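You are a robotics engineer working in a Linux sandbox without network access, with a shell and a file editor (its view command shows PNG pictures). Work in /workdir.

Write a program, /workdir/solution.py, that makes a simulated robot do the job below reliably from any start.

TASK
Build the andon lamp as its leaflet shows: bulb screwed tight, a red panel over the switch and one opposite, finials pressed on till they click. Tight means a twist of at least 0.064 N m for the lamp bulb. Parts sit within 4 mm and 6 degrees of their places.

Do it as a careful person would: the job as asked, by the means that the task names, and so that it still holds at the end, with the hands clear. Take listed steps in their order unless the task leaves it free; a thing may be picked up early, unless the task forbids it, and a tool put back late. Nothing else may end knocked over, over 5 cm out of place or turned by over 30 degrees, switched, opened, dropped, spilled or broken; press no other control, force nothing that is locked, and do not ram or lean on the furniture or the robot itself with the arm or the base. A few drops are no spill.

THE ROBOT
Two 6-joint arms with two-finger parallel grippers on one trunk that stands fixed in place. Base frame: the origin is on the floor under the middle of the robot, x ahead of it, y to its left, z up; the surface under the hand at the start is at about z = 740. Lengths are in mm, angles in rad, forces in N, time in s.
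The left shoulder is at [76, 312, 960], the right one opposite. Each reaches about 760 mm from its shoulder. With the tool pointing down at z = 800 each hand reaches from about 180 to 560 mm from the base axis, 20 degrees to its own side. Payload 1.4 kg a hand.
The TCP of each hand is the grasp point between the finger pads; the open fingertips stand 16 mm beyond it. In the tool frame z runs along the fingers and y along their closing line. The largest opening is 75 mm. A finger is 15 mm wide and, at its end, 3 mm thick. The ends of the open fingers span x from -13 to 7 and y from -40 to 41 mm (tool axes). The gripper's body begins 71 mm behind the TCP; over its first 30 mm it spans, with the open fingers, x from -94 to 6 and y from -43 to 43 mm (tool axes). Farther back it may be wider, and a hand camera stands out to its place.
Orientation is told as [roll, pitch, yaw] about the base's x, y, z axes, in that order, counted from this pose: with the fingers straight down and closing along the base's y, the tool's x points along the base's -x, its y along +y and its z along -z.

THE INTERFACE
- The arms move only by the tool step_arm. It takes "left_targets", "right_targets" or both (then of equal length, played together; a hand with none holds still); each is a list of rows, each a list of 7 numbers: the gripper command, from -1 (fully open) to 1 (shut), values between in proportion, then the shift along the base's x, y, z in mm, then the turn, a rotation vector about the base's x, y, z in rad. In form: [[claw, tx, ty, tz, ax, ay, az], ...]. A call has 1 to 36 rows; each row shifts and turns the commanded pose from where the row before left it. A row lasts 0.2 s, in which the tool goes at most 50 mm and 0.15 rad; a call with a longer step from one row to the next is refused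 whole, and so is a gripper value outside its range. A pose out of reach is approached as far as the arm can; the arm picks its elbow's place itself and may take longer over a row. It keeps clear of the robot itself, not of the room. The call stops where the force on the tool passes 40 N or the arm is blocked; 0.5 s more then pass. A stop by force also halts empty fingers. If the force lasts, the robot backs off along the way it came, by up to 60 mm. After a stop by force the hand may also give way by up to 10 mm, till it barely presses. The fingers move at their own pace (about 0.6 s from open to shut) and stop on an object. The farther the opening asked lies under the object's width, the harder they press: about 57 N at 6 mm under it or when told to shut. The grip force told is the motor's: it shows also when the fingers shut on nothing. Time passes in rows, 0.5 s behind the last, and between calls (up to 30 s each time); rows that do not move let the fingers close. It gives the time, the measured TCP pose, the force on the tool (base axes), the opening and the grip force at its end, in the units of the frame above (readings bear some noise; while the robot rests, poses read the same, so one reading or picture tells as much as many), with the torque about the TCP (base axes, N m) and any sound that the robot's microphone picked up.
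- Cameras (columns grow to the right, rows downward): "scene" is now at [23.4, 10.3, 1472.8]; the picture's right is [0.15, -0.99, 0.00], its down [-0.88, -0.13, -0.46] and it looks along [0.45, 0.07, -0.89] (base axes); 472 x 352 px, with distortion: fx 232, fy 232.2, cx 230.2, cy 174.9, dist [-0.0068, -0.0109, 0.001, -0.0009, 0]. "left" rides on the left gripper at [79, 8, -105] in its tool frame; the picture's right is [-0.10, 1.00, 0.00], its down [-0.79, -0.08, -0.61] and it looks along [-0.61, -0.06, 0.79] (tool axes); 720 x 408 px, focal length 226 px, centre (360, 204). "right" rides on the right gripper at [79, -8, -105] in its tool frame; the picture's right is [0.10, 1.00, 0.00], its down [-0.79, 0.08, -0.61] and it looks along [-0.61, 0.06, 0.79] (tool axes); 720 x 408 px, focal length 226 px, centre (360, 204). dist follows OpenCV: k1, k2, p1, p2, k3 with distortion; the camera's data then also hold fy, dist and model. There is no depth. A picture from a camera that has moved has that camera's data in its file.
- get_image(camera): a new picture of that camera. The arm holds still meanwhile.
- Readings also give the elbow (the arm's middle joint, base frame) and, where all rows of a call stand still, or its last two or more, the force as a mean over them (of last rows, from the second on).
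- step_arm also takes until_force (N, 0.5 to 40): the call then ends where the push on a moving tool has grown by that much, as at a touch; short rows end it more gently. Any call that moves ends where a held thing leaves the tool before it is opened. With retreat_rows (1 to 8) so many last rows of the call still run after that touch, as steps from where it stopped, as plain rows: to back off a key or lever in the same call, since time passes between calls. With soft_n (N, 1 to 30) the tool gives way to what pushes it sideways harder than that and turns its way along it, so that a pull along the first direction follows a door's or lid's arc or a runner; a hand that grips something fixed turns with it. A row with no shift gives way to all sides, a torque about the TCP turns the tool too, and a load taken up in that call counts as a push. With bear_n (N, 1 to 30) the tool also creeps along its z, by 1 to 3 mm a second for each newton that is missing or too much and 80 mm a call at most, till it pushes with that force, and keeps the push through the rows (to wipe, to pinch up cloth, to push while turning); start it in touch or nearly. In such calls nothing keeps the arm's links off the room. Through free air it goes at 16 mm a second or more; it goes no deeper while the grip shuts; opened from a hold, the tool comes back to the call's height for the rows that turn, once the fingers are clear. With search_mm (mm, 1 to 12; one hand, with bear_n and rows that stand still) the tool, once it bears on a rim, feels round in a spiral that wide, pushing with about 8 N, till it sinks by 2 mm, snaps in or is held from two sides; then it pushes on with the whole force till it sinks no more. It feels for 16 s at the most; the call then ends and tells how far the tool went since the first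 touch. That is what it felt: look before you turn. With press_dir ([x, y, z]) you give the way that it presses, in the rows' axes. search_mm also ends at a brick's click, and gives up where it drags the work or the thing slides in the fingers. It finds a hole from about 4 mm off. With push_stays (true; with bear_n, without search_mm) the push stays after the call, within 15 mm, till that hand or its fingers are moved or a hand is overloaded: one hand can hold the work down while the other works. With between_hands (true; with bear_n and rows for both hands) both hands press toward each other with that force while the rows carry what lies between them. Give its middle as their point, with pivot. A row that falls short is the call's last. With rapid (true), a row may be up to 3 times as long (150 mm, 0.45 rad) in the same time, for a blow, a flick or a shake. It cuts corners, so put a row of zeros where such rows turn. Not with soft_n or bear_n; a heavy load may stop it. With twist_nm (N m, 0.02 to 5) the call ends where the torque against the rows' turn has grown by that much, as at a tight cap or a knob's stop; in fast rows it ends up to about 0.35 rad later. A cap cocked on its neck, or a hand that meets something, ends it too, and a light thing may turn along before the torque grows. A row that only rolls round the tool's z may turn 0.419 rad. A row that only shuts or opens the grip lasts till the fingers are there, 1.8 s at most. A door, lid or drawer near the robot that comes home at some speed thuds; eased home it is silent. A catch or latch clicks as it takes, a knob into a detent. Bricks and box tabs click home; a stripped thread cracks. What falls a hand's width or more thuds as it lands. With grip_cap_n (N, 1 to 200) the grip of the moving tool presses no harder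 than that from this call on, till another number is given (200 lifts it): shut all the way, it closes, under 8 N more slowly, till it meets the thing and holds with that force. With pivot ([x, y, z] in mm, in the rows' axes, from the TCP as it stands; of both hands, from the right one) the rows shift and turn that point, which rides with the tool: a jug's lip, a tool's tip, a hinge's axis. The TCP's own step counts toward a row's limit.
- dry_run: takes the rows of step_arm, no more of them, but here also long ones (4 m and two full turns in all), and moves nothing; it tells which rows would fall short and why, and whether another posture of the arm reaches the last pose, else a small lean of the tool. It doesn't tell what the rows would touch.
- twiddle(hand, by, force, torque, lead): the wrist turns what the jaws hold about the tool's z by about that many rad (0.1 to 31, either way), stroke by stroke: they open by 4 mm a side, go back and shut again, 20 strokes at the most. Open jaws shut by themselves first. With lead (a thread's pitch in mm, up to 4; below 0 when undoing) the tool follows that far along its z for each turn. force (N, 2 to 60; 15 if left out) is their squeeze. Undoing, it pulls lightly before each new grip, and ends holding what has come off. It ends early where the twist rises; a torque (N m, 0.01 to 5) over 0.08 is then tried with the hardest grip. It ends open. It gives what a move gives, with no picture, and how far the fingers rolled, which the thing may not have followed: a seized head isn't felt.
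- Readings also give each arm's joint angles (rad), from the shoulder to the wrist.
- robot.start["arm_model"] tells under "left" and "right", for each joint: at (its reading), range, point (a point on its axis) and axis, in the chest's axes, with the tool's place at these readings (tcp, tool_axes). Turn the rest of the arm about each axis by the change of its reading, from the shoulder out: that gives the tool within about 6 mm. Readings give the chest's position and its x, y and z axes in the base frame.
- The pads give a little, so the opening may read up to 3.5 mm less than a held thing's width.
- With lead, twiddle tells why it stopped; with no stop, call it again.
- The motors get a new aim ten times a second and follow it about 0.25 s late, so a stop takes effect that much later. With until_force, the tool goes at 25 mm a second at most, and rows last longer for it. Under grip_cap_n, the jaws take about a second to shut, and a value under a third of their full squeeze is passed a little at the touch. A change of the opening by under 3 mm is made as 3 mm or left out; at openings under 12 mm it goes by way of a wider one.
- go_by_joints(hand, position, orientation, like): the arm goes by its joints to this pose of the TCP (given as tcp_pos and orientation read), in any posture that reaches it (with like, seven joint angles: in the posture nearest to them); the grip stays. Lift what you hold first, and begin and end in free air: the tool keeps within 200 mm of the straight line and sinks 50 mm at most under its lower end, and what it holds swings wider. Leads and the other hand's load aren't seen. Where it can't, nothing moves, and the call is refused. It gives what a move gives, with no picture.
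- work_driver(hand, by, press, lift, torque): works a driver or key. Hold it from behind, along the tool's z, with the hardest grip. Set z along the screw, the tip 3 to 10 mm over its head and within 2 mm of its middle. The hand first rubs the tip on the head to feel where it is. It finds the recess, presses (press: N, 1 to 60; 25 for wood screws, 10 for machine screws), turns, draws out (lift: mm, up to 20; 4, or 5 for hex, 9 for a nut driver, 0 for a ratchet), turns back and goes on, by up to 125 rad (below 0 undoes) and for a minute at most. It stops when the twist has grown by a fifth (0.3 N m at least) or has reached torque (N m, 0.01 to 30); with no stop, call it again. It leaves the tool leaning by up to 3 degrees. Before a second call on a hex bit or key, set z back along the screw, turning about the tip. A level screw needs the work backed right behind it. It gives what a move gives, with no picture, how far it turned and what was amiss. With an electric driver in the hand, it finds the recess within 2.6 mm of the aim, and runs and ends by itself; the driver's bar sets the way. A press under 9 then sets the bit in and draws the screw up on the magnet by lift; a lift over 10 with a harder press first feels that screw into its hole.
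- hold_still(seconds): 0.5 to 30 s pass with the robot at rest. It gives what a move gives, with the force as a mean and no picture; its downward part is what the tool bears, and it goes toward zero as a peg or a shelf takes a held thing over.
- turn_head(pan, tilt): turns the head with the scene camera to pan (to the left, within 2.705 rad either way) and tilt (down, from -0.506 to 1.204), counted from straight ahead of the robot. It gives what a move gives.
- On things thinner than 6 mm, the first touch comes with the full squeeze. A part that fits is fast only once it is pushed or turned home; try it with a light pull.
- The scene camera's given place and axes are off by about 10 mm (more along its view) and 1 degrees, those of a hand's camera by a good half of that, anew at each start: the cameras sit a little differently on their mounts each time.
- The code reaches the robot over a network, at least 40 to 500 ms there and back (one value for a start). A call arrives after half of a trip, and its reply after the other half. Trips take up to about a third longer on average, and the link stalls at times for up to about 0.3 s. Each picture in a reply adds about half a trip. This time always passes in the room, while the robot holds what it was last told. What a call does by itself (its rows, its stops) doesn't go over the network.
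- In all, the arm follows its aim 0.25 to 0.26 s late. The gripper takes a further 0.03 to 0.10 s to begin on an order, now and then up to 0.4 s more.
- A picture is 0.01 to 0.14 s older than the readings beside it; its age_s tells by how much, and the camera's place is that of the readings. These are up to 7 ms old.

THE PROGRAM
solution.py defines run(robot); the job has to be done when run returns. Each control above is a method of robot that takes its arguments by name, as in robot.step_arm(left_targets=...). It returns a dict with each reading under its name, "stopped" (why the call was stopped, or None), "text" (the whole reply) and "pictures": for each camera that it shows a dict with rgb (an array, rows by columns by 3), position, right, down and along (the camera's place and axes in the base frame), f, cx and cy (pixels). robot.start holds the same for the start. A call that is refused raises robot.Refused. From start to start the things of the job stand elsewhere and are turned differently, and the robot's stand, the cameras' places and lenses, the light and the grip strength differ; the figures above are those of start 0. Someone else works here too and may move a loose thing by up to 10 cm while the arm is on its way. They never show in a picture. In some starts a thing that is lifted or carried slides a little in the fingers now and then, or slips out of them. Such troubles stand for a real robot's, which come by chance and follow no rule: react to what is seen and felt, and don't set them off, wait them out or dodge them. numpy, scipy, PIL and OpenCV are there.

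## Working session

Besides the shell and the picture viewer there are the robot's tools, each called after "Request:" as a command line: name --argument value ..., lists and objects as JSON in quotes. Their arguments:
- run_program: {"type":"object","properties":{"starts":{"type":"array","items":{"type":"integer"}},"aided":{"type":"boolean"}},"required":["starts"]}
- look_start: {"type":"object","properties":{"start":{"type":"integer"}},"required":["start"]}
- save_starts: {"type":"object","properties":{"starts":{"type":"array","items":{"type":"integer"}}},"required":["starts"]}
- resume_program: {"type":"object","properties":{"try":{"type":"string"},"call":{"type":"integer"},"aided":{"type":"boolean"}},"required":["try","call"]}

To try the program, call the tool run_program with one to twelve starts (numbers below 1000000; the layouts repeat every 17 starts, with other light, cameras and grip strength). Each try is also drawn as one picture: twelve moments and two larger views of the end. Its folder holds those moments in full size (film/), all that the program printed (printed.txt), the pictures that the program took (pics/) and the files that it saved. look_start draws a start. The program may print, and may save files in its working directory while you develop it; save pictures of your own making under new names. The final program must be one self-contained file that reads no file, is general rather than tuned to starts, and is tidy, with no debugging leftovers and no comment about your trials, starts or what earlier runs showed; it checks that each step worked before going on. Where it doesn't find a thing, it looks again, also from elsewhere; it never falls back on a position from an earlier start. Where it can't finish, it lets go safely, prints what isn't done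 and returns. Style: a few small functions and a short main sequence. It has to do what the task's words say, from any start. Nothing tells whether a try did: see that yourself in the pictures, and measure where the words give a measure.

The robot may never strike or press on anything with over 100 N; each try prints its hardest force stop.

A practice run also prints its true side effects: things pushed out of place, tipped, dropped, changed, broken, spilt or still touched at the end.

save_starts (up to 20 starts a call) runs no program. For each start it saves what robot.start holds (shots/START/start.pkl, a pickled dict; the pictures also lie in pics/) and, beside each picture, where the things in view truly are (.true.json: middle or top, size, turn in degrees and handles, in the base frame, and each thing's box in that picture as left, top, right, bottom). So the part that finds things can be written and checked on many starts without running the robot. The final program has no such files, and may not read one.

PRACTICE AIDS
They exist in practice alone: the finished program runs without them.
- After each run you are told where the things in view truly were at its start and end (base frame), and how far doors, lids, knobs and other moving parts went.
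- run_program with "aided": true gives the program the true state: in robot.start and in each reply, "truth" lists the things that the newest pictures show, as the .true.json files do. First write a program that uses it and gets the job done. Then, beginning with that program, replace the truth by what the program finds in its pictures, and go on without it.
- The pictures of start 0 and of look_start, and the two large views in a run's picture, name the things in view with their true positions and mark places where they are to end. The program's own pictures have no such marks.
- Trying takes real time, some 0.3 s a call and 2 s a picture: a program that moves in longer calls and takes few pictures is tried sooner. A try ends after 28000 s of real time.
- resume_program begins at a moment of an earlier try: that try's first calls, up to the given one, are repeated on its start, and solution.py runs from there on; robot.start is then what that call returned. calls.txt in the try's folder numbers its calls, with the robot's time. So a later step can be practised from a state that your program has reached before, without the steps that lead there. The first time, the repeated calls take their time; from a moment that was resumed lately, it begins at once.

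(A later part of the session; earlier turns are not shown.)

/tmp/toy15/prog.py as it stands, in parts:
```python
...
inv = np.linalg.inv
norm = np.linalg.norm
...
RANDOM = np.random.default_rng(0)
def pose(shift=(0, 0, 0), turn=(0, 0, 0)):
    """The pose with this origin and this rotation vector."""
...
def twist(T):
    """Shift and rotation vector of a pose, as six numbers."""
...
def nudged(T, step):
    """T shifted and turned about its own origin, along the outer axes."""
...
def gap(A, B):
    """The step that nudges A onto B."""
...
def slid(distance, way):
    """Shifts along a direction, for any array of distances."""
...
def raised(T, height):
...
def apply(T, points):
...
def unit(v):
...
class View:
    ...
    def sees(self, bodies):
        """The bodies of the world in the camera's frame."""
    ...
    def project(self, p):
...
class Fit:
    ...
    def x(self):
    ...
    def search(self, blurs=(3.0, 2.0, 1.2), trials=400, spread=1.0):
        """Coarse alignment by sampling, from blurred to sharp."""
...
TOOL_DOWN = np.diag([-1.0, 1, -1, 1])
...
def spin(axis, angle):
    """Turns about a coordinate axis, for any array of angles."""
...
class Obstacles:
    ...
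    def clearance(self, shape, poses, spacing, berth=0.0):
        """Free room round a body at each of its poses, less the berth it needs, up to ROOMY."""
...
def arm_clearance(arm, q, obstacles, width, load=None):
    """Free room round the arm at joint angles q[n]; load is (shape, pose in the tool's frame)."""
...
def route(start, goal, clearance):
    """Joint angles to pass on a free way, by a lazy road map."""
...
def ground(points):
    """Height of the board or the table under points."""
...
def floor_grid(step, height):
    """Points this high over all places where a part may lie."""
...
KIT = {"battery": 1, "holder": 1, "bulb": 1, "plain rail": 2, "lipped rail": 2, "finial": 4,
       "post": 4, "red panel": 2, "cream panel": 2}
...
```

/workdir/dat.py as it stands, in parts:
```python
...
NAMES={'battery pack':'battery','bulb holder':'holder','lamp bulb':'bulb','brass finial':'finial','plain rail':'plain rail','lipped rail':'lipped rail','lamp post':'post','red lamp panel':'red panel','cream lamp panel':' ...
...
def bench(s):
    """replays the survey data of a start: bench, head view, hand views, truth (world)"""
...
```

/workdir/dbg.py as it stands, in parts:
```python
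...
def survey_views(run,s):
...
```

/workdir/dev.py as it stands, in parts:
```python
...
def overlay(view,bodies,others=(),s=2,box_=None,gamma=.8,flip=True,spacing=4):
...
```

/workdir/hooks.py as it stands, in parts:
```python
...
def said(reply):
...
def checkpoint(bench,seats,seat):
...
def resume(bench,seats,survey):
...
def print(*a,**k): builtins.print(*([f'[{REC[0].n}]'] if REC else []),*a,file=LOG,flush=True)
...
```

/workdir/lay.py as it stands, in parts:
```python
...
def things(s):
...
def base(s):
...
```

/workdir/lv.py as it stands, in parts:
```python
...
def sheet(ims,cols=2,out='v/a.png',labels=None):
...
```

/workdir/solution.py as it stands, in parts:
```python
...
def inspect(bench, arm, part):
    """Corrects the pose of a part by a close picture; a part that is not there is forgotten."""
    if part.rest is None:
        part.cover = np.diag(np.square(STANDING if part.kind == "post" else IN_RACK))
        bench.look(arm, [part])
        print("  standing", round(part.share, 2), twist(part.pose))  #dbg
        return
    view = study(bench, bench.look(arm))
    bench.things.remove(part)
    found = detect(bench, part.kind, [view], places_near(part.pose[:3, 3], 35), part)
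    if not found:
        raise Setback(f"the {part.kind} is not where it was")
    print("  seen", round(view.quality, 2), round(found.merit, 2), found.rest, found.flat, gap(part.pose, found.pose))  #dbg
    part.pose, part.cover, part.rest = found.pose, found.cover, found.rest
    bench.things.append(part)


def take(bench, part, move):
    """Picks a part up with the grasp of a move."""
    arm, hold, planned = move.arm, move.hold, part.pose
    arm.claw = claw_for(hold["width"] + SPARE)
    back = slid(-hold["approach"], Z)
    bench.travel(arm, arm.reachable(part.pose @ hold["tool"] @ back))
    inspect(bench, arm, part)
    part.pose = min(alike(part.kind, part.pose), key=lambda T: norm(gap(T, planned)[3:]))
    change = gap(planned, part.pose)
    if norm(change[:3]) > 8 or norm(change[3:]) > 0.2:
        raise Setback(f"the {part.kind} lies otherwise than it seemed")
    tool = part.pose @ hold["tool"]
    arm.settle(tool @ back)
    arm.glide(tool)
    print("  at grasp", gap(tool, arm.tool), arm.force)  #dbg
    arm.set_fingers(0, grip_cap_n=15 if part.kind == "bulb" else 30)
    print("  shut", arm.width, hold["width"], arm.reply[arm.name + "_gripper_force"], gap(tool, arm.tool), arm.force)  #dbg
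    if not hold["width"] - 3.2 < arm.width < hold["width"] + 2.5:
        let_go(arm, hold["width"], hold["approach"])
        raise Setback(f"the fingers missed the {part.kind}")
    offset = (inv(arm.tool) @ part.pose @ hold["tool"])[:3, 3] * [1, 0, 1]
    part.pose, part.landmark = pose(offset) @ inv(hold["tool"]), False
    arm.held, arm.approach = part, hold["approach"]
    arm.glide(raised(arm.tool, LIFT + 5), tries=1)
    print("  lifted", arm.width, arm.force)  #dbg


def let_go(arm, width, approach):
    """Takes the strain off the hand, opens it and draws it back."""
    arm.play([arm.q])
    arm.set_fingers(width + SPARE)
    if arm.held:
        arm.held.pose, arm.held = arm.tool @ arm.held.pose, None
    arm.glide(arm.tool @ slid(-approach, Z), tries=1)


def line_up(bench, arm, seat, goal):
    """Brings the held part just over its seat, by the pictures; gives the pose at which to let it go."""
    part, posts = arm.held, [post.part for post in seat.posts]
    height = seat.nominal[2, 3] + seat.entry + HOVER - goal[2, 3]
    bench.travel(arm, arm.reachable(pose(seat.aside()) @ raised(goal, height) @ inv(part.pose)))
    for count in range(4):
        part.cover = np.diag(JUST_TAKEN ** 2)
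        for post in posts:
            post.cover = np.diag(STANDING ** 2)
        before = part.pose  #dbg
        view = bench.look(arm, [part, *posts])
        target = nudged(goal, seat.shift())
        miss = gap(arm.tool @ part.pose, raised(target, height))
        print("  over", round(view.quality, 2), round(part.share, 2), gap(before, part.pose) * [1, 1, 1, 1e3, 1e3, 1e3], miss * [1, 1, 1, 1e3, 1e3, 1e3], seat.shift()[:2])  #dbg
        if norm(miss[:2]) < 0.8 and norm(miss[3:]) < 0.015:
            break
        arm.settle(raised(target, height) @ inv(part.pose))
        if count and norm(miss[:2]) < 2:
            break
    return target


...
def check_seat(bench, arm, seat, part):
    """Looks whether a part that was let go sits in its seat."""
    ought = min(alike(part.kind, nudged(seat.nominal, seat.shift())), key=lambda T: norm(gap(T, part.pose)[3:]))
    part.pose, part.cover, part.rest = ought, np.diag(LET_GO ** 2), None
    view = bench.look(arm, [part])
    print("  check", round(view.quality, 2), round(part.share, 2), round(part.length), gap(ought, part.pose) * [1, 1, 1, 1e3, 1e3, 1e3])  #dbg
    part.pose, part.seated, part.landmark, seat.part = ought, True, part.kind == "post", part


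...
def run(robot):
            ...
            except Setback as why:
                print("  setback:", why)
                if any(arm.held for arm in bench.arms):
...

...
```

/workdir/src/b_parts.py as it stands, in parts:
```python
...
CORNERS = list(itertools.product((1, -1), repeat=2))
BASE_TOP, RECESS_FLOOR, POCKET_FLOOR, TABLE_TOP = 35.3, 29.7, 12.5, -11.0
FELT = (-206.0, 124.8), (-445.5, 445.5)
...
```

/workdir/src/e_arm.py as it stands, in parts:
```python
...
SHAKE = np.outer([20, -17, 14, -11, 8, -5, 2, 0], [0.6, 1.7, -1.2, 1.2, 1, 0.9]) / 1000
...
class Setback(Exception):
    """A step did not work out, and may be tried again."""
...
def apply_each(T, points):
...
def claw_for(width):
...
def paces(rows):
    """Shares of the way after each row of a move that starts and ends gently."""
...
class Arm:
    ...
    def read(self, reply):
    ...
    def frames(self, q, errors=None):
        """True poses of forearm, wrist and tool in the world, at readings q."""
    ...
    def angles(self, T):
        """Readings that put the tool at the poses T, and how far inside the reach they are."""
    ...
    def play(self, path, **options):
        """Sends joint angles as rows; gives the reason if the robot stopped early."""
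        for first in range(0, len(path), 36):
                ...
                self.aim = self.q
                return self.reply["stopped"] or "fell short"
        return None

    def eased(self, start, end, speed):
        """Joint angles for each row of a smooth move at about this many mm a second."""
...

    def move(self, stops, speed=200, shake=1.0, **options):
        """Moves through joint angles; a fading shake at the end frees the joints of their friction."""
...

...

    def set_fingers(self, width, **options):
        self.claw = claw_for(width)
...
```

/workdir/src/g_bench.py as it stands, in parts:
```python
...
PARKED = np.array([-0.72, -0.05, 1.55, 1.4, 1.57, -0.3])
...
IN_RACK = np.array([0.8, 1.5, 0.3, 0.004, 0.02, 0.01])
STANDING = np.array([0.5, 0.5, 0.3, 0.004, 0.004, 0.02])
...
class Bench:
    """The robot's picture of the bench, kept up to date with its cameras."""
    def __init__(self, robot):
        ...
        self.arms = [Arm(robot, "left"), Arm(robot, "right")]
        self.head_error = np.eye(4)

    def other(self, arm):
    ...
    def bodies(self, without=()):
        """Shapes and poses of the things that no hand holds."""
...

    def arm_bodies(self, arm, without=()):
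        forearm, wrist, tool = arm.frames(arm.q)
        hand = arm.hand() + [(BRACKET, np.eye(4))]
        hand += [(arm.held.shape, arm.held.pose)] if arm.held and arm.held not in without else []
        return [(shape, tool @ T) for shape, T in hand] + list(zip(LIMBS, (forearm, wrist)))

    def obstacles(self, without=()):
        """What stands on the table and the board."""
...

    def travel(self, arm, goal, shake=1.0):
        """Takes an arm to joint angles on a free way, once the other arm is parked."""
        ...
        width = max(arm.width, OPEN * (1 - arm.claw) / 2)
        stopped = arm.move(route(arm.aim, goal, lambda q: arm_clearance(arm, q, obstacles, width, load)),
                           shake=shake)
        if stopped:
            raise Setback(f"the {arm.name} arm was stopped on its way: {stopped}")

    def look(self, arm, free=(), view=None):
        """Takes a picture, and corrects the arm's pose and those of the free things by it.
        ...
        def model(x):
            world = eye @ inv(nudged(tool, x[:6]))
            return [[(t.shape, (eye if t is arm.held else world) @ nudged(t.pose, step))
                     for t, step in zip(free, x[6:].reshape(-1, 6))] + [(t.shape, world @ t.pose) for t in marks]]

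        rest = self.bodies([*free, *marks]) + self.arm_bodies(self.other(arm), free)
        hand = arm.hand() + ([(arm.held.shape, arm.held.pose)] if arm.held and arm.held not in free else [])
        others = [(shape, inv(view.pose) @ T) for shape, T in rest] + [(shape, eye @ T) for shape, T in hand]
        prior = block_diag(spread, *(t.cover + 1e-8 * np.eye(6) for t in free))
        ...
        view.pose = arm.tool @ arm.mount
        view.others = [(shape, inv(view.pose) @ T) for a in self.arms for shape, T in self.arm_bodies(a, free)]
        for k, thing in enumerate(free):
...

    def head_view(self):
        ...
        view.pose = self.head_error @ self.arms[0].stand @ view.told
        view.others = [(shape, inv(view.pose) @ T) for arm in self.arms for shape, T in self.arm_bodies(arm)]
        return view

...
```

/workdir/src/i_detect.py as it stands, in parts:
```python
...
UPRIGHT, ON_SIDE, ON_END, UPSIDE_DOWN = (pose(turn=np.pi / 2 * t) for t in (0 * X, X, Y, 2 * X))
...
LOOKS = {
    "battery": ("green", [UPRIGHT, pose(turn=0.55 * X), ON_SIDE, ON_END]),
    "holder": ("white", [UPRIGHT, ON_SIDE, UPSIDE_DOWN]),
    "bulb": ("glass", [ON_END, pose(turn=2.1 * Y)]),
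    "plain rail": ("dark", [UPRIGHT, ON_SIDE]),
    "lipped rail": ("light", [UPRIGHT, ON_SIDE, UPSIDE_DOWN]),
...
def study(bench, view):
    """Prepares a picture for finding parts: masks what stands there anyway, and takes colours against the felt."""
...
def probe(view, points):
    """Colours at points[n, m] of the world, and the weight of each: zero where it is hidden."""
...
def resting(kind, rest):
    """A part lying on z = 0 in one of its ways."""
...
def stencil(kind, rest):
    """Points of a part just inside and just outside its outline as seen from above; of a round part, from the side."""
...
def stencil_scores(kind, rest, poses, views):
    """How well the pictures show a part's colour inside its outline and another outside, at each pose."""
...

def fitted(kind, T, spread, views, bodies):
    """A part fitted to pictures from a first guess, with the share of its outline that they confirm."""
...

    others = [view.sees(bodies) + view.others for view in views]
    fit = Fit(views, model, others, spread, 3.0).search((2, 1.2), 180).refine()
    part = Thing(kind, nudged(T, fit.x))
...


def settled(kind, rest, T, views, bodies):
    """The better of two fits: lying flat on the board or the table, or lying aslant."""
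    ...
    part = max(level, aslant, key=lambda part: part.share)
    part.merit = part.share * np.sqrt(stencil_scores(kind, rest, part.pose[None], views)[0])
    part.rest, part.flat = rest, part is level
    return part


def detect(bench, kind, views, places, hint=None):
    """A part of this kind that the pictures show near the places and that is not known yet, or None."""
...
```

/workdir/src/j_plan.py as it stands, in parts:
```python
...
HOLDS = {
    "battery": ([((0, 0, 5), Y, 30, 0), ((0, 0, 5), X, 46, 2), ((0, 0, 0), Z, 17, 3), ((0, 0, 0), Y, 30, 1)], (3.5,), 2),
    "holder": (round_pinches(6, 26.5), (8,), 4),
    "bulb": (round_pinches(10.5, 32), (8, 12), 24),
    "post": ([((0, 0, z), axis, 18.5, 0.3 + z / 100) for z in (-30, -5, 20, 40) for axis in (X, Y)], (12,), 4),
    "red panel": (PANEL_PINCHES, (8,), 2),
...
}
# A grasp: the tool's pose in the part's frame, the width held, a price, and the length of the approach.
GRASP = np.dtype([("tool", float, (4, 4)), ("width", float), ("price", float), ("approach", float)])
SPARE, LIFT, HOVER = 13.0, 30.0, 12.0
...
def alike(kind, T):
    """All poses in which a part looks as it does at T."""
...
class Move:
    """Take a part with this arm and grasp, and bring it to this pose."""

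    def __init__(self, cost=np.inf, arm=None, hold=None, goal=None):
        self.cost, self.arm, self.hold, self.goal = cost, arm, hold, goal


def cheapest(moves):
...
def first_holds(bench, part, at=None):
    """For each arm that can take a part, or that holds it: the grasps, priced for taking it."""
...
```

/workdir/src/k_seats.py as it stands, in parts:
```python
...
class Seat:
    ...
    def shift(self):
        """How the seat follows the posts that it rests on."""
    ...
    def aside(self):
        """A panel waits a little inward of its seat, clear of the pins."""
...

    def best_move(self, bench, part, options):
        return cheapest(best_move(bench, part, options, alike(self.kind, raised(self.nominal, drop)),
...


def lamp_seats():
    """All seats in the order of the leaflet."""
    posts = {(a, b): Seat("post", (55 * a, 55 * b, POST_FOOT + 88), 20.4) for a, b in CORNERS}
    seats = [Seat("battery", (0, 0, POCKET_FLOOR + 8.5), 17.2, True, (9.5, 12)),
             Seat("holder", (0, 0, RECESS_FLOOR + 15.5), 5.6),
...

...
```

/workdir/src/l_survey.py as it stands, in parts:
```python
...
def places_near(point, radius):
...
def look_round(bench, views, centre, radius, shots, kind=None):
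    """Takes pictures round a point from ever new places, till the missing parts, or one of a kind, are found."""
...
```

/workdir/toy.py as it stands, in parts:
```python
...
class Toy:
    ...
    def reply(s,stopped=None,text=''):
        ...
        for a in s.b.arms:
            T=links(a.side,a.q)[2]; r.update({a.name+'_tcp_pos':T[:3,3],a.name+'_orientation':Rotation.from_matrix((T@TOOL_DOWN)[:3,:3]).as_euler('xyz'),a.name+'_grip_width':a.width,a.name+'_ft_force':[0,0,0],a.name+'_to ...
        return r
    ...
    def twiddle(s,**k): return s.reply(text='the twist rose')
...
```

View /workdir/v/a.png

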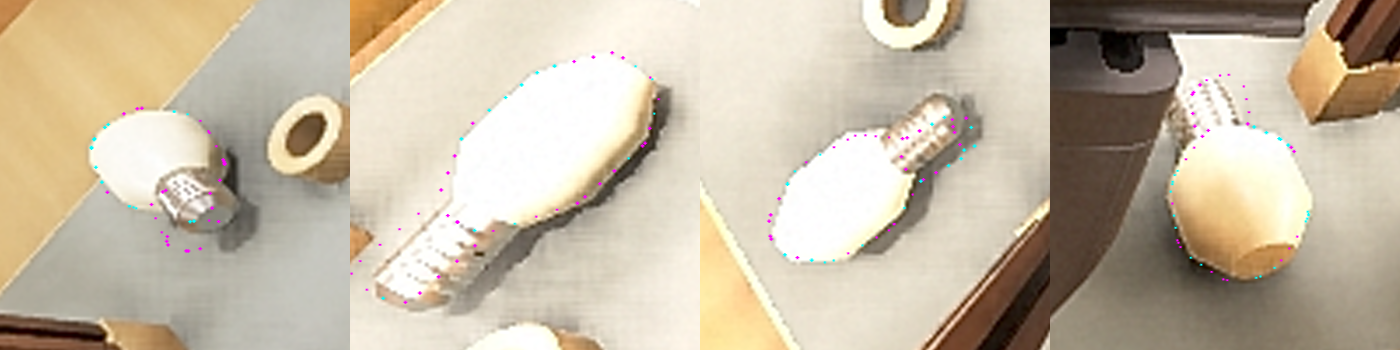

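```bash
cd /workdir && cat > t22.py <<'E'
from dbg import *
b,V=survey_views(11,11); p=np.array([19,-388,16.])
for v in V: v.depth=v.open
P=pose(p)@spin(2,np.radians(np.arange(0,360,5)))@ON_END; sc=stencil_scores('bulb',0,P,V); T=P[sc.argmax()]; print(sc.max(),sc.argmax()*5)
best=sorted(V,key=lambda view:-probe(view,p[None,None]+8*np.eye(3))[1].sum())[:3]
q=settled('bulb',0,T,best,b.bodies()); print(q.share,q.merit,q.pose[:3,3],q.pose[:3,2],[stencil_scores('bulb',0,q.pose[None],[v])[0].round(2) for v in V])
ims=[]
ins,out=stencil('bulb',0)
for v in V:
    if v.n in(32,42,34,27):
        uv=v.project(apply(inv(v.pose),p)); x,y=720-uv[0],408-uv[1]
        ims.append(overlay(v,v.sees([(q.shape,q.pose)]),v.sees(b.bodies())+v.others,3.5,(max(x-50,0),max(y-50,0),x+50,y+50),spacing=3))
        A=q.pose[:3,:3].T.copy(); A[1]=unit(np.cross(A[2],p-v.pose[:3,3])); (a,w),(c,_)=probe(v,(ins@A+q.pose[:3,3])[None]),probe(v,(out@A+q.pose[:3,3])[None])
        if v.n in(34,42): print(np.c_[ins[:,1:],a[0],c[0],w[0]].T)
sheet(ims,4)
E
python t22.py
```

```text
0.2563797 265
0.40838707622617054 0.19186645369209263 [  20.6  -388.46   16.12] [-0.16 -0.99 -0.  ] [np.float32(0.16), np.float32(0.0), np.float32(0.17), np.float32(0.14), np.float32(0.2), np.float32(0.19), np.float32(0.11), np.float32(0.11), np.float32(0.0), np.float32(0.19), np.float32(0.0), np.float32(0.2), np.float32(0.22), np.float32(0.0), np.float32(0.0), np.float32(0.0), np.float32(0.09), np.float32(0.0), np.float32(0.08), np.float32(0.0)]
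[[ 13.     9.     5.     4.     4.     1.    -4.    -4.    -4.    -7.   -12.   -13.   -13.   -12.    -8.    -1.     5.    10.    13.    13.  ]
 [  2.    -4.   -11.   -18.   -25.   -29.   -28.   -21.   -14.    -7.     0.     6.    13.    20.    27.    29.    29.    23.    16.     9.  ]
 [ -0.04  -0.02   0.02   0.05   0.06   0.06   0.07   0.01   0.01  -0.01  -0.05  -0.05  -0.05  -0.05  -0.05  -0.05  -0.05  -0.05  -0.05  -0.04]
 [ -0.06  -0.09  -0.1   -0.05  -0.07  -0.06  -0.02  -0.02   0.02   0.03   0.1    0.1    0.1    0.1    0.1    0.1    0.1    0.1    0.02  -0.04]
 [  0.14   0.13  -0.16  -0.6   -0.65  -0.4   -0.18   0.07   0.11   0.11   0.22   0.22   0.22   0.22   0.22   0.22   0.22   0.22   0.2    0.17]
 [  0.01   0.03   0.03   0.     0.01   0.01   0.04   0.08   0.07   0.04   0.01  -0.     0.    -0.    -0.    -0.03  -0.01  -0.    -0.     0.03]
 [ -0.02  -0.02  -0.01   0.     0.01  -0.02  -0.05  -0.06  -0.06  -0.04   0.01  -0.     0.     0.     0.01   0.04   0.02  -0.    -0.01  -0.03]
 [ -0.42  -0.66  -0.75  -0.33  -0.09  -0.55  -0.38  -0.21  -0.16  -0.36  -0.18  -0.14  -0.1   -0.01   0.04   0.11   0.03  -0.    -0.03  -0.53]
 [  0.86   0.86   0.85   0.85   0.85   0.84   0.84   0.84   0.84   0.85   0.84   0.85   0.85   0.85   0.86   0.86   0.87   0.87   0.87   0.86]]
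[[ 13.     9.     5.     4.     4.     1.    -4.    -4.    -4.    -7.   -12.   -13.   -13.   -12.    -8.    -1.     5.    10.    13.    13.  ]
 [  2.    -4.   -11.   -18.   -25.   -29.   -28.   -21.   -14.    -7.     0.     6.    13.    20.    27.    29.    29.    23.    16.     9.  ]
 [ -0.07  -0.07  -0.07  -0.03  -0.03  -0.05  -0.05  -0.03  -0.06  -0.04   0.07   0.15   0.21   0.24   0.25   0.27   0.26  -0.07  -0.07  -0.07]
 [  0.08   0.12   0.12   0.07   0.05   0.1    0.08   0.08   0.06  -0.05  -0.18  -0.22  -0.32  -0.33  -0.31  -0.42  -0.42  -0.02   0.03   0.04]
 [  0.38   0.4    0.39   0.12   0.21   0.35   0.35   0.31   0.37   0.32   0.16  -0.05  -0.36  -0.56  -0.51  -0.31  -0.29   0.35   0.37   0.37]
 [ -0.03  -0.04  -0.03  -0.03  -0.03  -0.05   0.09   0.03  -0.01   0.     0.    -0.01   0.     0.03   0.02   0.18   0.11  -0.01  -0.03  -0.03]
 [  0.02   0.05   0.04   0.03   0.04   0.09  -0.09  -0.02  -0.06  -0.07   0.     0.01   0.01  -0.01  -0.03  -0.23  -0.13   0.     0.03   0.03]
 [  0.2    0.23   0.22   0.19   0.22   0.32  -0.31  -0.23  -0.26  -0.31  -0.35  -0.58  -0.78  -0.94  -1.08  -0.51  -0.38   0.04   0.19   0.19]
 [  1.01   0.99   0.97   0.96   0.94   0.93   0.92   0.93   0.95   0.95   0.95   0.96   0.97   0.99   1.01   1.03   1.04   1.05   1.04   1.02]]
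```

View /workdir/v/a.png

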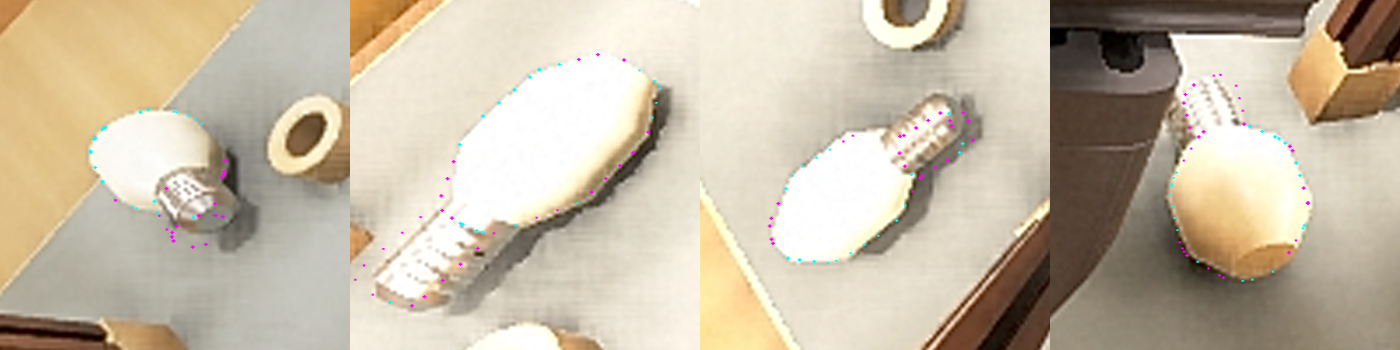

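```bash
cd /workdir && python - <<'E'
def sub(f,a,b,c=1):
    s=open(f).read(); assert a in s,(f,a); open(f,'w').write(s.replace(a,b,c))
sub('src/i_detect.py','''    part.merit = part.share * np.sqrt(stencil_scores(kind, rest, part.pose[None], views)[0])
''','''    part.merit = part.share * np.sqrt(stencil_scores(kind, rest, part.pose[None], views)[0])
    part.merit *= 1.4 if kind == "bulb" else 1
''')
E
cat > t14.py <<'E'
from dbg import *
kinds=sys.argv[1].split(',')
for s in sys.argv[2:]:
    if ':' in s:
        r,s=map(int,s.split(':')); b,views=survey_views(r,s); views=views[:8]; truth=[(NAMES[t['name']],np.array(t['centre'])-lay.base(s%17),t['yaw'],t['tilt']) for t in lay.things(s%17)]
    else:
        s=int(s); b,hv,V,truth=bench(s); views=[study(b,v) for v in [hv]+[v for v in V if v.tag=='survey' and v.placed]]
    t1=time.time(); places=floor_grid(4,10); o=''
    for kind,n in KIT.items():
        if kind[:3] not in kinds: continue
        for i in range(n+1):
            p=detect(b,kind,views,places)
            if not p: o+=' MISSING'*(i<n); break
            b.things.append(p); t=min((t for t in truth if t[0]==kind),key=lambda t:norm(t[1]-p.pose[:3,3])); e=norm(t[1]-p.pose[:3,3]); tilt=np.degrees(np.arccos(p.pose[2,2].clip(-1,1)))
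            o+=f" {'X'*(i==n)}{kind[:3]}[{p.merit:.2f} "+(f"e{e:.0f}"+(f" T{tilt:.0f}/{t[3]}" if abs(tilt-t[3])>3 else '') if e<30 else f"@{p.pose[0,3]:.0f},{p.pose[1,3]:.0f} t{tilt:.0f}")+(' y%.0f/%.0f'%(np.degrees(np.arctan2(p.pose[1,2],p.pose[0,2])),t[2]) if kind=='bulb' else '')+']'
    print(s,'%.0fs'%(time.time()-t1),o,flush=True)
E
export OMP_NUM_THREADS=1; (python t14.py hol,bul,fin 1 2 4 5 6 11:11 > /tmp/a.txt & python t14.py hol,bul,fin 9 12 13 14 16 11:15 > /tmp/b.txt; wait); cat /tmp/a.txt /tmp/b.txt
```

```text
1 15s  hol[0.52 e1] bul[0.33 e3 y152/55] fin[0.44 e2] fin[0.45 @-7,-151 t0] fin[0.45 @83,-425 t90] fin[0.47 e0]
2 14s  MISSING bul[0.32 e1 y-91/-71] fin[0.50 @-117,-407 t0] fin[0.44 e0] fin[0.43 e3 T90/0] fin[0.29 e3 T90/0]
4 18s  hol[0.51 e1] bul[0.47 e2 y56/-79] fin[0.44 e0] fin[0.44 e0] fin[0.46 e0] fin[0.47 e1]
5 25s  hol[0.44 e1] bul[0.26 @109,-231 t90 y100/-60] fin[0.32 e1] fin[0.47 @156,-195 t0] fin[0.40 @-200,-244 t0] fin[0.35 @82,-396 t90]
6 22s  hol[0.50 e0] bul[0.49 e0 y107/-14] fin[0.54 @-78,-169 t90] fin[0.49 @-143,-62 t0] fin[0.31 e3 T90/104] fin[0.32 @120,-295 t0] Xfin[0.29 @-42,480 t90]
11 21s  hol[0.40 e1] bul[0.43 e1 y-92/66] fin[0.52 e0] fin[0.47 @-61,-332 t0] fin[0.50 @-231,-1 t90] fin[0.50 @-190,128 t0]
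9 14s  hol[0.59 e0] bul[0.50 e1 y-148/14] fin[0.54 @-75,-117 t0] fin[0.48 e0] fin[0.30 e0] MISSING
12 20s  hol[0.50 e1] bul[0.44 e1 y71/-18] fin[0.52 e0] fin[0.40 e1] fin[0.45 @36,-360 t0] fin[0.38 @146,-130 t90]
13 14s  hol[0.51 e1] MISSING fin[0.52 e0] fin[0.47 @-168,-186 t0] fin[0.48 @-153,-417 t0] fin[0.33 e2 T90/0]
14 20s  hol[0.45 e1] bul[0.41 e1 y-131/24] fin[0.44 @-104,-4 t0] fin[0.48 e1] fin[0.47 e0] fin[0.44 e1]
16 20s  MISSING bul[0.55 e1 y-4/175] fin[0.46 @40,-95 t0] fin[0.46 e0] fin[0.39 @-40,-418 t0] fin[0.35 e2]
15 25s  hol[0.36 e1] bul[0.55 e1 y80/-61] fin[0.51 e1] fin[0.42 @29,-185 t0] fin[0.38 @119,-114 t0] fin[0.41 @115,-441 t90]
```

```bash
cd /workdir && python - <<'E'
def sub(f,a,b,c=1):
    s=open(f).read(); assert a in s,(f,a); open(f,'w').write(s.replace(a,b,c))
f='src/e_arm.py'; s=open(f).read(); i=s.index('    def move(self'); j=s.index('    def set_fingers')
s=s[:i]+'''    def move(self, stops, shake=True):
        """Moves through joint angles in free air; a fading shake at the end frees the joints of their friction."""
        path = [q for a, b in zip([self.aim] + list(stops), stops) for q in self.eased(a, b, 200)]
        self.play(path + list(path[-1] + SHAKE) * shake)
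        if shake:
            self.aim = self.q

    def reachable(self, T):
        q, reach = self.angles(T)
        if np.min(reach) < -0.02:
            raise Setback(f"out of the {self.name} arm's reach")
        return q

    def glide(self, T, shake=False, speed=80):
        """Moves the tool's aim straight to a pose."""
        start = self.frames(self.aim)[2]
        step = gap(start, T)
        shares = paces(5 * norm(step * [1, 1, 1, 150, 150, 150]) / speed)
        path = list(self.reachable(np.array([nudged(start, share * step) for share in shares])))
        self.play(path + list(path[-1] + SHAKE) * shake)

    def settle(self, T, tolerance=1.0, tries=2):
        """Brings the tool straight to a pose in free air, as exactly as it can."""
        for _ in range(tries):
            self.glide(T, shake=True)
            self.aim, miss = self.q, gap(self.tool, T)
            if norm(miss[:3] * [1, 1, 0.5]) < tolerance:
                break

'''+s[j:]
s=s.replace('''"""Sends joint angles as rows; gives the reason if the robot stopped early."""''','''"""Sends joint angles as rows."""''')
s=s.replace('''                return self.reply["stopped"] or "fell short"
        return None
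''','''                raise Setback(f"the {self.name} arm was stopped: {self.reply['stopped'] or 'it fell short'}")
''')
open(f,'w').write(s)
f='src/g_bench.py'
sub(f,'''        stopped = arm.move(route(arm.aim, goal, lambda q: arm_clearance(arm, q, obstacles, width, load)),
                           shake=shake)
        if stopped:
            raise Setback(f"the {arm.name} arm was stopped on its way: {stopped}")
''','''        arm.move(route(arm.aim, goal, lambda q: arm_clearance(arm, q, obstacles, width, load)), shake)
''')
sub(f,'def travel(self, arm, goal, shake=1.0)','def travel(self, arm, goal, shake=True)')
sub(f,'shake=0','shake=False')
sub(f,'''            return [[(t.shape, (eye if t is arm.held else world) @ nudged(t.pose, step))
                     for t, step in zip(free, x[6:].reshape(-1, 6))] + [(t.shape, world @ t.pose) for t in marks]]

        rest = self.bodies([*free, *marks]) + self.arm_bodies(self.other(arm), free)
        hand = arm.hand() + ([(arm.held.shape, arm.held.pose)] if arm.held and arm.held not in free else [])
''','''            return [[(t.shape, world @ nudged(t.pose, step)) for t, step in zip(free, x[6:].reshape(-1, 6))]
                    + [(t.shape, world @ t.pose) for t in marks]]

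        rest = self.bodies([*free, *marks]) + self.arm_bodies(self.other(arm))
        hand = arm.hand() + ([(arm.held.shape, arm.held.pose)] if arm.held else [])
''')
sub(f,'''        view.others = [(shape, inv(view.pose) @ T) for a in self.arms for shape, T in self.arm_bodies(a, free)]''','''        view.others = view.sees([body for a in self.arms for body in self.arm_bodies(a)])''')
sub(f,'''        view.others = [(shape, inv(view.pose) @ T) for arm in self.arms for shape, T in self.arm_bodies(arm)]''','''        view.others = view.sees([body for arm in self.arms for body in self.arm_bodies(arm)])''')
sub(f,'''    def arm_bodies(self, arm, without=()):''','''    def arm_bodies(self, arm):''')
sub(f,'''        hand += [(arm.held.shape, arm.held.pose)] if arm.held and arm.held not in without else []
''','')
sub('src/l_survey.py','shake=0','shake=False',2)
sub('src/b_parts.py','35.3, 29.7, 12.5','35.3, 29.7, 13.2')
sub('src/k_seats.py','17.2, True, (9.5, 12)','16.5, True, (8.5, 11)')
f='src/i_detect.py'
sub(f,'def fitted(kind, T, spread, views, bodies):','def fitted(kind, T, spread, views, bodies, blurs=(2, 1.2)):')
sub(f,'.search((2, 1.2), 180)','.search(blurs, 90 * len(blurs))')
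sub('src/j_plan.py','''        self.cost, self.arm, self.hold, self.goal = cost, arm, hold, goal
''','''        self.cost, self.arm, self.hold, self.goal, self.rest = cost, arm, hold, goal, None
''')
sub('src/j_plan.py','''    """Take a part with this arm and grasp, and bring it to this pose."""''','''    """Take a part with this arm and grasp, and bring it to this pose: its seat, or a rest on the board."""''')
E
cat >> src/j_plan.py <<'E'


def free_spots(bench, part, rest, count):
    """Poses, drawn at random, in which a part could be put down on the board with room round it."""
    poses = spin(2, RANDOM.uniform(0, 2 * np.pi, 600)) @ resting(part.kind, rest)
    poses[:, :2, 3] = RANDOM.uniform([-170, -400], [90, 400], (600, 2))
    room = bench.obstacles([part]).clearance(part.shape, poses, 10, berth=25)
    on_board = ground(apply_each(poses[:, None], part.shape.points[::3])).min(1) == 0
    return poses[np.argsort(-room - 100 * on_board)[:min(count, (on_board & (room > 0)).sum())]]


def detour(bench, part, options, onward):
    """A move that puts a part down where the function onward finds the rest of its way cheap."""
    moves = []
    for _, rest in itertools.product(range(8), PUT_DOWN[part.kind]):
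        spots = free_spots(bench, part, rest, 4)
        if len(spots):
            moves.append(best_move(bench, part, options, np.concatenate([alike(part.kind, T) for T in spots]), LIFT))
            if moves[-1].cost < np.inf:
                moves[-1].cost += min(onward(moves[-1].goal), 99)
                moves[-1].rest = rest
            if sum(move.cost < 25 for move in moves) > 2:
                break
    return cheapest(moves)
E
python - <<'E'
def sub(f,a,b,c=1):
    s=open(f).read(); assert a in s,(f,a); open(f,'w').write(s.replace(a,b,c))
sub('/workdir/src/j_plan.py','''# A grasp: the tool''','''# The ways of lying, as in LOOKS, in which a part may be put down.
PUT_DOWN = {kind: [0] for kind in HOLDS} | {"holder": [0, 1], "red panel": [], "cream panel": []}
# A grasp: the tool''')
E
cat > src/m_handle.py <<'E'


# ---------------------------------------------------------------- taking and setting down

JUST_TAKEN = np.array([0.8, 0.3, 0.8, 0.01, 0.012, 0.01])
SLIPPED = np.array([4, 0.5, 4, 0.03, 0.15, 0.03])
LET_GO = np.array([2, 2, 3, 0.04, 0.04, 0.04])


def nearest_alike(kind, T, other):
    return min(alike(kind, T), key=lambda same: norm(gap(same, other)[3:]))


def forget(bench, part, why):
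    bench.things.remove(part)
    bench.last_seen[part.kind] = part.pose[:3, 3]
    raise Setback(why)


def inspect(bench, arm, part):
    """Corrects the pose of a part by a close picture; a part that is not there is forgotten."""
    if part.rest is None:
        part.cover = np.diag(np.square(STANDING if part.kind == "post" else IN_RACK))
        bench.look(arm, [part])
        print("  standing", round(part.share, 2), twist(part.pose))  #dbg
        return
    view = study(bench, bench.look(arm))
    bench.things.remove(part)
    found = detect(bench, part.kind, [view], places_near(part.pose[:3, 3], 35), part)
    bench.things.append(part)
    if not found:
        forget(bench, part, f"the {part.kind} is not where it was")
    print("  seen", round(view.quality, 2), round(found.share, 2), round(found.merit, 2), found.rest, found.flat, mm(gap(part.pose, nearest_alike(part.kind, found.pose, part.pose))))  #dbg
    part.pose, part.rest = nearest_alike(part.kind, found.pose, part.pose), found.rest


def take(bench, part, move):
    """Picks a part up with the grasp of a move."""
    arm, hold, planned = move.arm, move.hold, part.pose
    arm.claw = claw_for(hold["width"] + SPARE)
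    back = slid(-hold["approach"], Z)
    bench.travel(arm, arm.reachable(part.pose @ hold["tool"] @ back))
    inspect(bench, arm, part)
    change = gap(planned, part.pose)
    if norm(change[:3]) > 8 or norm(change[3:]) > 0.2:
        raise Setback(f"the {part.kind} lies otherwise than it seemed")
    tool = part.pose @ hold["tool"]
    if norm(gap(arm.tool, tool @ back)[:3]) > 2:
        arm.settle(tool @ back, tries=1)
    arm.settle(tool, tries=1)
    print("  at grasp", mm(gap(tool, arm.tool)), arm.force)  #dbg
    if 1.5 < norm(gap(tool, arm.tool)[:3]) < 6:
        arm.settle(tool, tries=1)
    before = arm.tool
    arm.set_fingers(0, grip_cap_n=15 if part.kind == "bulb" else 30)
    print("  shut", arm.width, hold["width"], arm.reply[arm.name + "_gripper_force"], mm(gap(tool, before)), arm.force)  #dbg
    if not hold["width"] - 3.2 < arm.width < hold["width"] + 2.5:
        let_go(arm, hold["width"], hold["approach"])
        raise Setback(f"the fingers missed the {part.kind}")
    offset = (inv(arm.tool) @ tool)[:3, 3] * [1, 0, 1]
    part.pose, part.landmark = pose(offset) @ inv(hold["tool"]), False
    arm.held, arm.approach, arm.grip = part, hold["approach"], arm.width
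    arm.glide(raised(arm.tool, LIFT + 8))


def let_go(arm, width, approach):
    """Takes the strain off the hand, opens it and draws it back."""
    arm.play([arm.q])
    arm.set_fingers(width + SPARE)
    if arm.held:
        arm.held.pose, arm.held = arm.tool @ arm.held.pose, None
    arm.glide(arm.tool @ slid(-approach - 4, Z))


def check_grasp(bench, arm, view):
    """Finds where the held part sits in the fingers now."""
    part, tool = arm.held, arm.tool
    turn = block_diag(tool[:3, :3], tool[:3, :3])
    firm, slipped = (fitted(part.kind, tool @ part.pose, turn @ np.diag(spread ** 2) @ turn.T, [view], bench.bodies(), blurs)
                     for spread, blurs in ((JUST_TAKEN, (1.2,)), (SLIPPED, (6, 4, 2.5, 1.5))))
    found = slipped if slipped.share > firm.share + 0.07 else firm
    print("  grasp", round(firm.share, 2), round(slipped.share, 2), round(found.length), mm(gap(part.pose, inv(tool) @ firm.pose)), mm(gap(part.pose, inv(tool) @ slipped.pose)))  #dbg
    part.pose = inv(tool) @ found.pose


def line_up(bench, arm, seat, goal):
    """Brings the held part just over its seat, by the pictures; gives the pose at which to let it go."""
    part, posts = arm.held, [post.part for post in seat.posts]
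    height = seat.depth(goal) + HOVER
    bench.travel(arm, arm.reachable(pose(seat.aside()) @ raised(goal, height) @ inv(part.pose)))
    for count in range(4):
        for post in posts:
            post.cover = np.diag(STANDING ** 2)
        view = bench.look(arm, posts)
        check_grasp(bench, arm, view)
        target = nudged(goal, seat.shift())
        miss = gap(arm.tool @ part.pose, raised(target, height))
        print("  over", round(view.quality, 2), mm(miss), seat.shift()[:2], [round(p.share, 2) for p in posts])  #dbg
        if norm(miss[:2]) < (4 if count else 2.5) and norm(miss[2:] * [1, 150, 150, 150]) < 6:
            return target
        arm.settle(raised(target, height) @ inv(part.pose), tries=1)
    raise Setback(f"the {part.kind} does not come into line with its seat")


def lower(arm, goal, depth):
    """Lets the held part down towards the goal, which it begins to enter at that depth; gives the height left."""
    def height():
        return (arm.tool @ arm.held.pose - goal)[2, 3]

    end = goal @ inv(arm.held.pose)
    arm.settle(raised(end, depth + 5), 0.7, 3)
    print("  near", mm(gap(goal, arm.tool @ arm.held.pose)), round(depth, 1), arm.force)  #dbg
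    arm.glide(raised(end, depth - 7), shake=True, speed=40)
    print("  in", mm(gap(goal, arm.tool @ arm.held.pose)), arm.force)  #dbg
    if height() > depth - 3:
        arm.play([arm.aim] * 3, bear_n=8, search_mm=4, press_dir=[0, 0, -1])
        arm.aim = arm.reachable(raised(arm.tool, -9))
        print("  search", mm(gap(goal, arm.tool @ arm.held.pose)), arm.force, arm.reply["stopped"], said(arm.reply))  #dbg
        if height() > depth - 2.5:
            return height()
    end = raised(arm.tool, -height())
    while height() > 1:
        before = height()
        arm.glide(raised(end, max(before - 25, -5)), shake=before < 20, speed=60)
        print("  down", gap(goal, arm.tool @ arm.held.pose)[:3], arm.force, said(arm.reply))  #dbg
        if before - height() < 2:
            break
    return height()


def check_seat(bench, arm, seat, part):
    """Looks whether a part that was let go sits in its seat."""
    ought = nearest_alike(part.kind, nudged(seat.nominal, seat.shift()), part.pose)
    part.pose, part.cover, part.rest = ought, np.diag(LET_GO ** 2), None
    view = bench.look(arm, [part])
    print("  check", round(view.quality, 2), round(part.share, 2), round(part.length), mm(gap(ought, part.pose)))  #dbg
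    part.pose, part.seated, part.landmark, seat.part = ought, True, part.kind == "post", part


def press_home(arm):
    end = arm.tool
    for push in range(8, 50, 4):
        arm.glide(raised(end, -push))
        print("  press", (arm.tool @ arm.held.pose)[:3, 3], arm.force, arm.reply["stopped"], said(arm.reply))  #dbg
        if "click" in arm.reply["text"] or arm.force[2] > 32:
            return


def screw_bulb(bench, arm, part):
    tool = pose(part.pose[:3, 3] + 18 * Z) @ spin(2, np.linspace(-np.pi, np.pi, 37)) @ TOOL_DOWN
    arm = max(bench.arms, key=lambda a: a.angles(tool)[1].max())
    tool = tool[arm.angles(slid(45, Z) @ tool)[1].argmax()]
    arm.claw = claw_for(32 + SPARE)
    bench.travel(arm, arm.reachable(raised(tool, 45)))
    bench.look(arm)
    arm.settle(raised(tool, 45))
    arm.settle(tool)
    for _ in range(2):
        arm.read(bench.robot.twiddle(hand=arm.name, by=12, force=10, torque=0.08, lead=2))
        print("  twiddle", mm(gap(tool, arm.tool)), arm.width, arm.reply["stopped"], said(arm.reply))  #dbg
    arm.aim = arm.q
    arm.glide(raised(arm.tool, 45))
    part.cover = np.diag(LET_GO ** 2)
    bench.look(arm, [part])
    print("  bulb", part.share, part.pose[:3, 3])  #dbg


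def put_in(bench, seat, move):
    """Sets the held part into its seat."""
    arm, part = move.arm, move.arm.held
    goal = line_up(bench, arm, seat, move.goal)
    depth = seat.depth(goal)
    left = lower(arm, goal, depth)
    if left > (depth - 3 if depth < seat.entry - 1 else 2.5) and seat.kind not in ("bulb", "finial"):
        arm.glide(raised(arm.tool, depth + HOVER - left))
        raise Setback(f"the {part.kind} does not go in")
    if seat.kind == "finial":
        press_home(arm)
    let_go(arm, move.hold["width"], move.hold["approach"])
    check_seat(bench, arm, seat, part)
    if seat.kind == "bulb":
        try:  #dbg
            screw_bulb(bench, arm, part)
        except Setback as why:  #dbg
            print(why)  #dbg


def put_down(bench, move):
    """Sets the held part down on the board."""
    arm, part = move.arm, move.arm.held
    bench.travel(arm, arm.reachable(raised(move.goal, LIFT) @ inv(part.pose)))
    check_grasp(bench, arm, bench.look(arm))
    arm.glide(raised(move.goal, -2) @ inv(part.pose), shake=True)
    let_go(arm, move.hold["width"], move.hold["approach"])
    part.pose, part.rest = move.goal, move.rest
    inspect(bench, arm, part)


def parts_for(bench, seat):
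    """The parts that could go into a seat; where none is known, it is looked for."""
    for centre, radius, shots in ((bench.last_seen.get(seat.kind), 150, 1), (0 * X, 700, 3), (None, 0, 0)):
        parts = [t for t in bench.things if t.kind == seat.kind and not t.seated]
        if parts:
            return [arm.held for arm in bench.arms if arm.held] or parts
        if centre is not None:
            look_round(bench, [], centre, radius, shots, seat.kind)
    raise Setback(f"no {seat.kind} is in sight")


def next_move(bench, seat):
    """The part to move next, and how: into its seat, or else to a place from where that can be done."""
    offers = [(part, first_holds(bench, part)) for part in parts_for(bench, seat)]
    for plan in (seat.best_move, functools.partial(detour, onward=seat.onward_cost)):
        part, move = min(((part, plan(bench, part, options)) for part, options in offers), key=lambda pair: pair[1].cost)
        if move.cost < np.inf:
            return part, move
    raise Setback(f"no grasp reaches the {seat.kind}")


def install(bench, seat):
    """Brings a part to its seat; tells whether that worked."""
    for _ in range(6):
        try:
            part, move = next_move(bench, seat)
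            print(" ", move.arm.name, round(move.cost, 1), part.pose[:3, 3], "to", move.goal[:3, 3], np.degrees(np.arccos(-np.array([(T @ move.hold["tool"])[2, 2] for T in (part.pose, move.goal)]).clip(-1, 1))).round())  #dbg
            if not move.arm.held:
                take(bench, part, move)
            if move.rest is None:
                put_in(bench, seat, move)
                return True
            put_down(bench, move)
        except Setback as why:
            print("  setback:", why)  #dbg
            recover(bench)
    return False


def recover(bench):
    """Notes what the hands have lost."""
    for arm in bench.arms:
        part = arm.held
        if part and arm.width < arm.grip - 2.5:
            arm.held = None
            bench.things.remove(part)
            bench.last_seen[part.kind] = (arm.tool @ part.pose)[:3, 3]
E
cat > src/z_main.py <<'E'


def run(robot):
    bench, seats = Bench(robot), lamp_seats()
    bench, seats = resume(bench, seats, survey)  #dbg
    for seat in seats:
        if seat.part:  #dbg
            continue  #dbg
        checkpoint(bench, seats, seat)  #dbg
        if not install(bench, seat) and any(arm.held for arm in bench.arms):
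            return
    for arm in bench.arms:
        bench.travel(arm, PARKED, shake=False)
E
python - <<'E'
def sub(f,a,b,c=1):
    s=open(f).read(); assert a in s,(f,a); open(f,'w').write(s.replace(a,b,c))
sub('/workdir/src/k_seats.py','''    def best_move(self''','''    def depth(self, goal):
        """How far above a goal in this seat the part begins to go in."""
        return self.nominal[2, 3] + self.entry - goal[2, 3]

    def onward_cost(self, bench, part, at):
        return self.best_move(bench, part, first_holds(bench, part, at)).cost

    def best_move(self''')
sub('/workdir/src/j_plan.py','onward(moves[-1].goal)','onward(bench, part, moves[-1].goal)')
sub('/workdir/src/g_bench.py','        self.head_error = np.eye(4)','        self.head_error, self.last_seen = np.eye(4), {}')
E
cat >> hooks.py <<'E'
def mm(g): return g*[1,1,1,1e3,1e3,1e3]
E
python mk.py - && export OMP_NUM_THREADS=1 && (python toy.py 11 > /tmp/a.txt 2>&1 & python toy.py 0 drop=2 > /tmp/b.txt 2>&1; wait); cat /tmp/a.txt /tmp/b.txt | grep -v seated | cut -c1-170; grep -h -E "==|setback|Error|File| to " /tmp/toy11/log.txt | cut -c1-150 | head -20;  grep -h -E "setback|Error|File" /tmp/toy0/log.txt
```

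```text
1817 lines
   TOY put down battery [-0.3 12.6  8.5] fell 9
   TOY hand overlaps by -6.4
   TOY hand overlaps by -6.4
   TOY put down holder [ 3.7 -2.  15.5] fell 30
   TOY put down bulb [-144.7 -227.3   16.2] fell -2
CRASH
TOY END 0 of 19 t=172
   TOY put down battery [ 0.8 12.4  8.5] fell 5
   TOY hand overlaps by -6.6
   TOY hand overlaps by -6.6
   TOY put down holder [-120.    60.    15.5] fell 34
   TOY put down bulb [ -88.2 -153.7   16.2] fell -2
CRASH
TOY END 1 of 19 t=204
[23] == battery [0. 0.] call 23 t=44 cpu=60
[23]   left 5.6 [-169.  -201.     8.5] to [ 0.   0.  30.2] [7. 8.]
[41] == holder [0. 0.] call 41 t=82 cpu=71
[41]   right 1.3 [ -35.  -211.    15.5] to [ 0.   0.  45.2] [7. 8.]
[57] == bulb [0. 0.] call 57 t=118 cpu=81
[57]   right 5.9 [  18.8 -387.5   16.2] to [-144.8 -227.3   16.2] [30. 30.]
[70]   right 2.8 [-144.7 -227.4   16.1] to [ 0.   0.  78.7] [50. 40.]
  File "/workdir/solution.py", line 1816, in run
  File "/workdir/solution.py", line 1788, in run
  File "/workdir/solution.py", line 1762, in install
  File "/workdir/solution.py", line 1706, in put_in
  File "/workdir/solution.py", line 1657, in lower
  File "/workdir/solution.py", line 696, in glide
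TypeError: can't multiply sequence by non-int of type 'numpy.bool'
[47]   setback: the right arm was stopped: the thing left the tool
  File "/workdir/solution.py", line 1816, in run
  File "/workdir/solution.py", line 1788, in run
  File "/workdir/solution.py", line 1762, in install
  File "/workdir/solution.py", line 1706, in put_in
  File "/workdir/solution.py", line 1657, in lower
  File "/workdir/solution.py", line 696, in glide
TypeError: can't multiply sequence by non-int of type 'numpy.bool'
```

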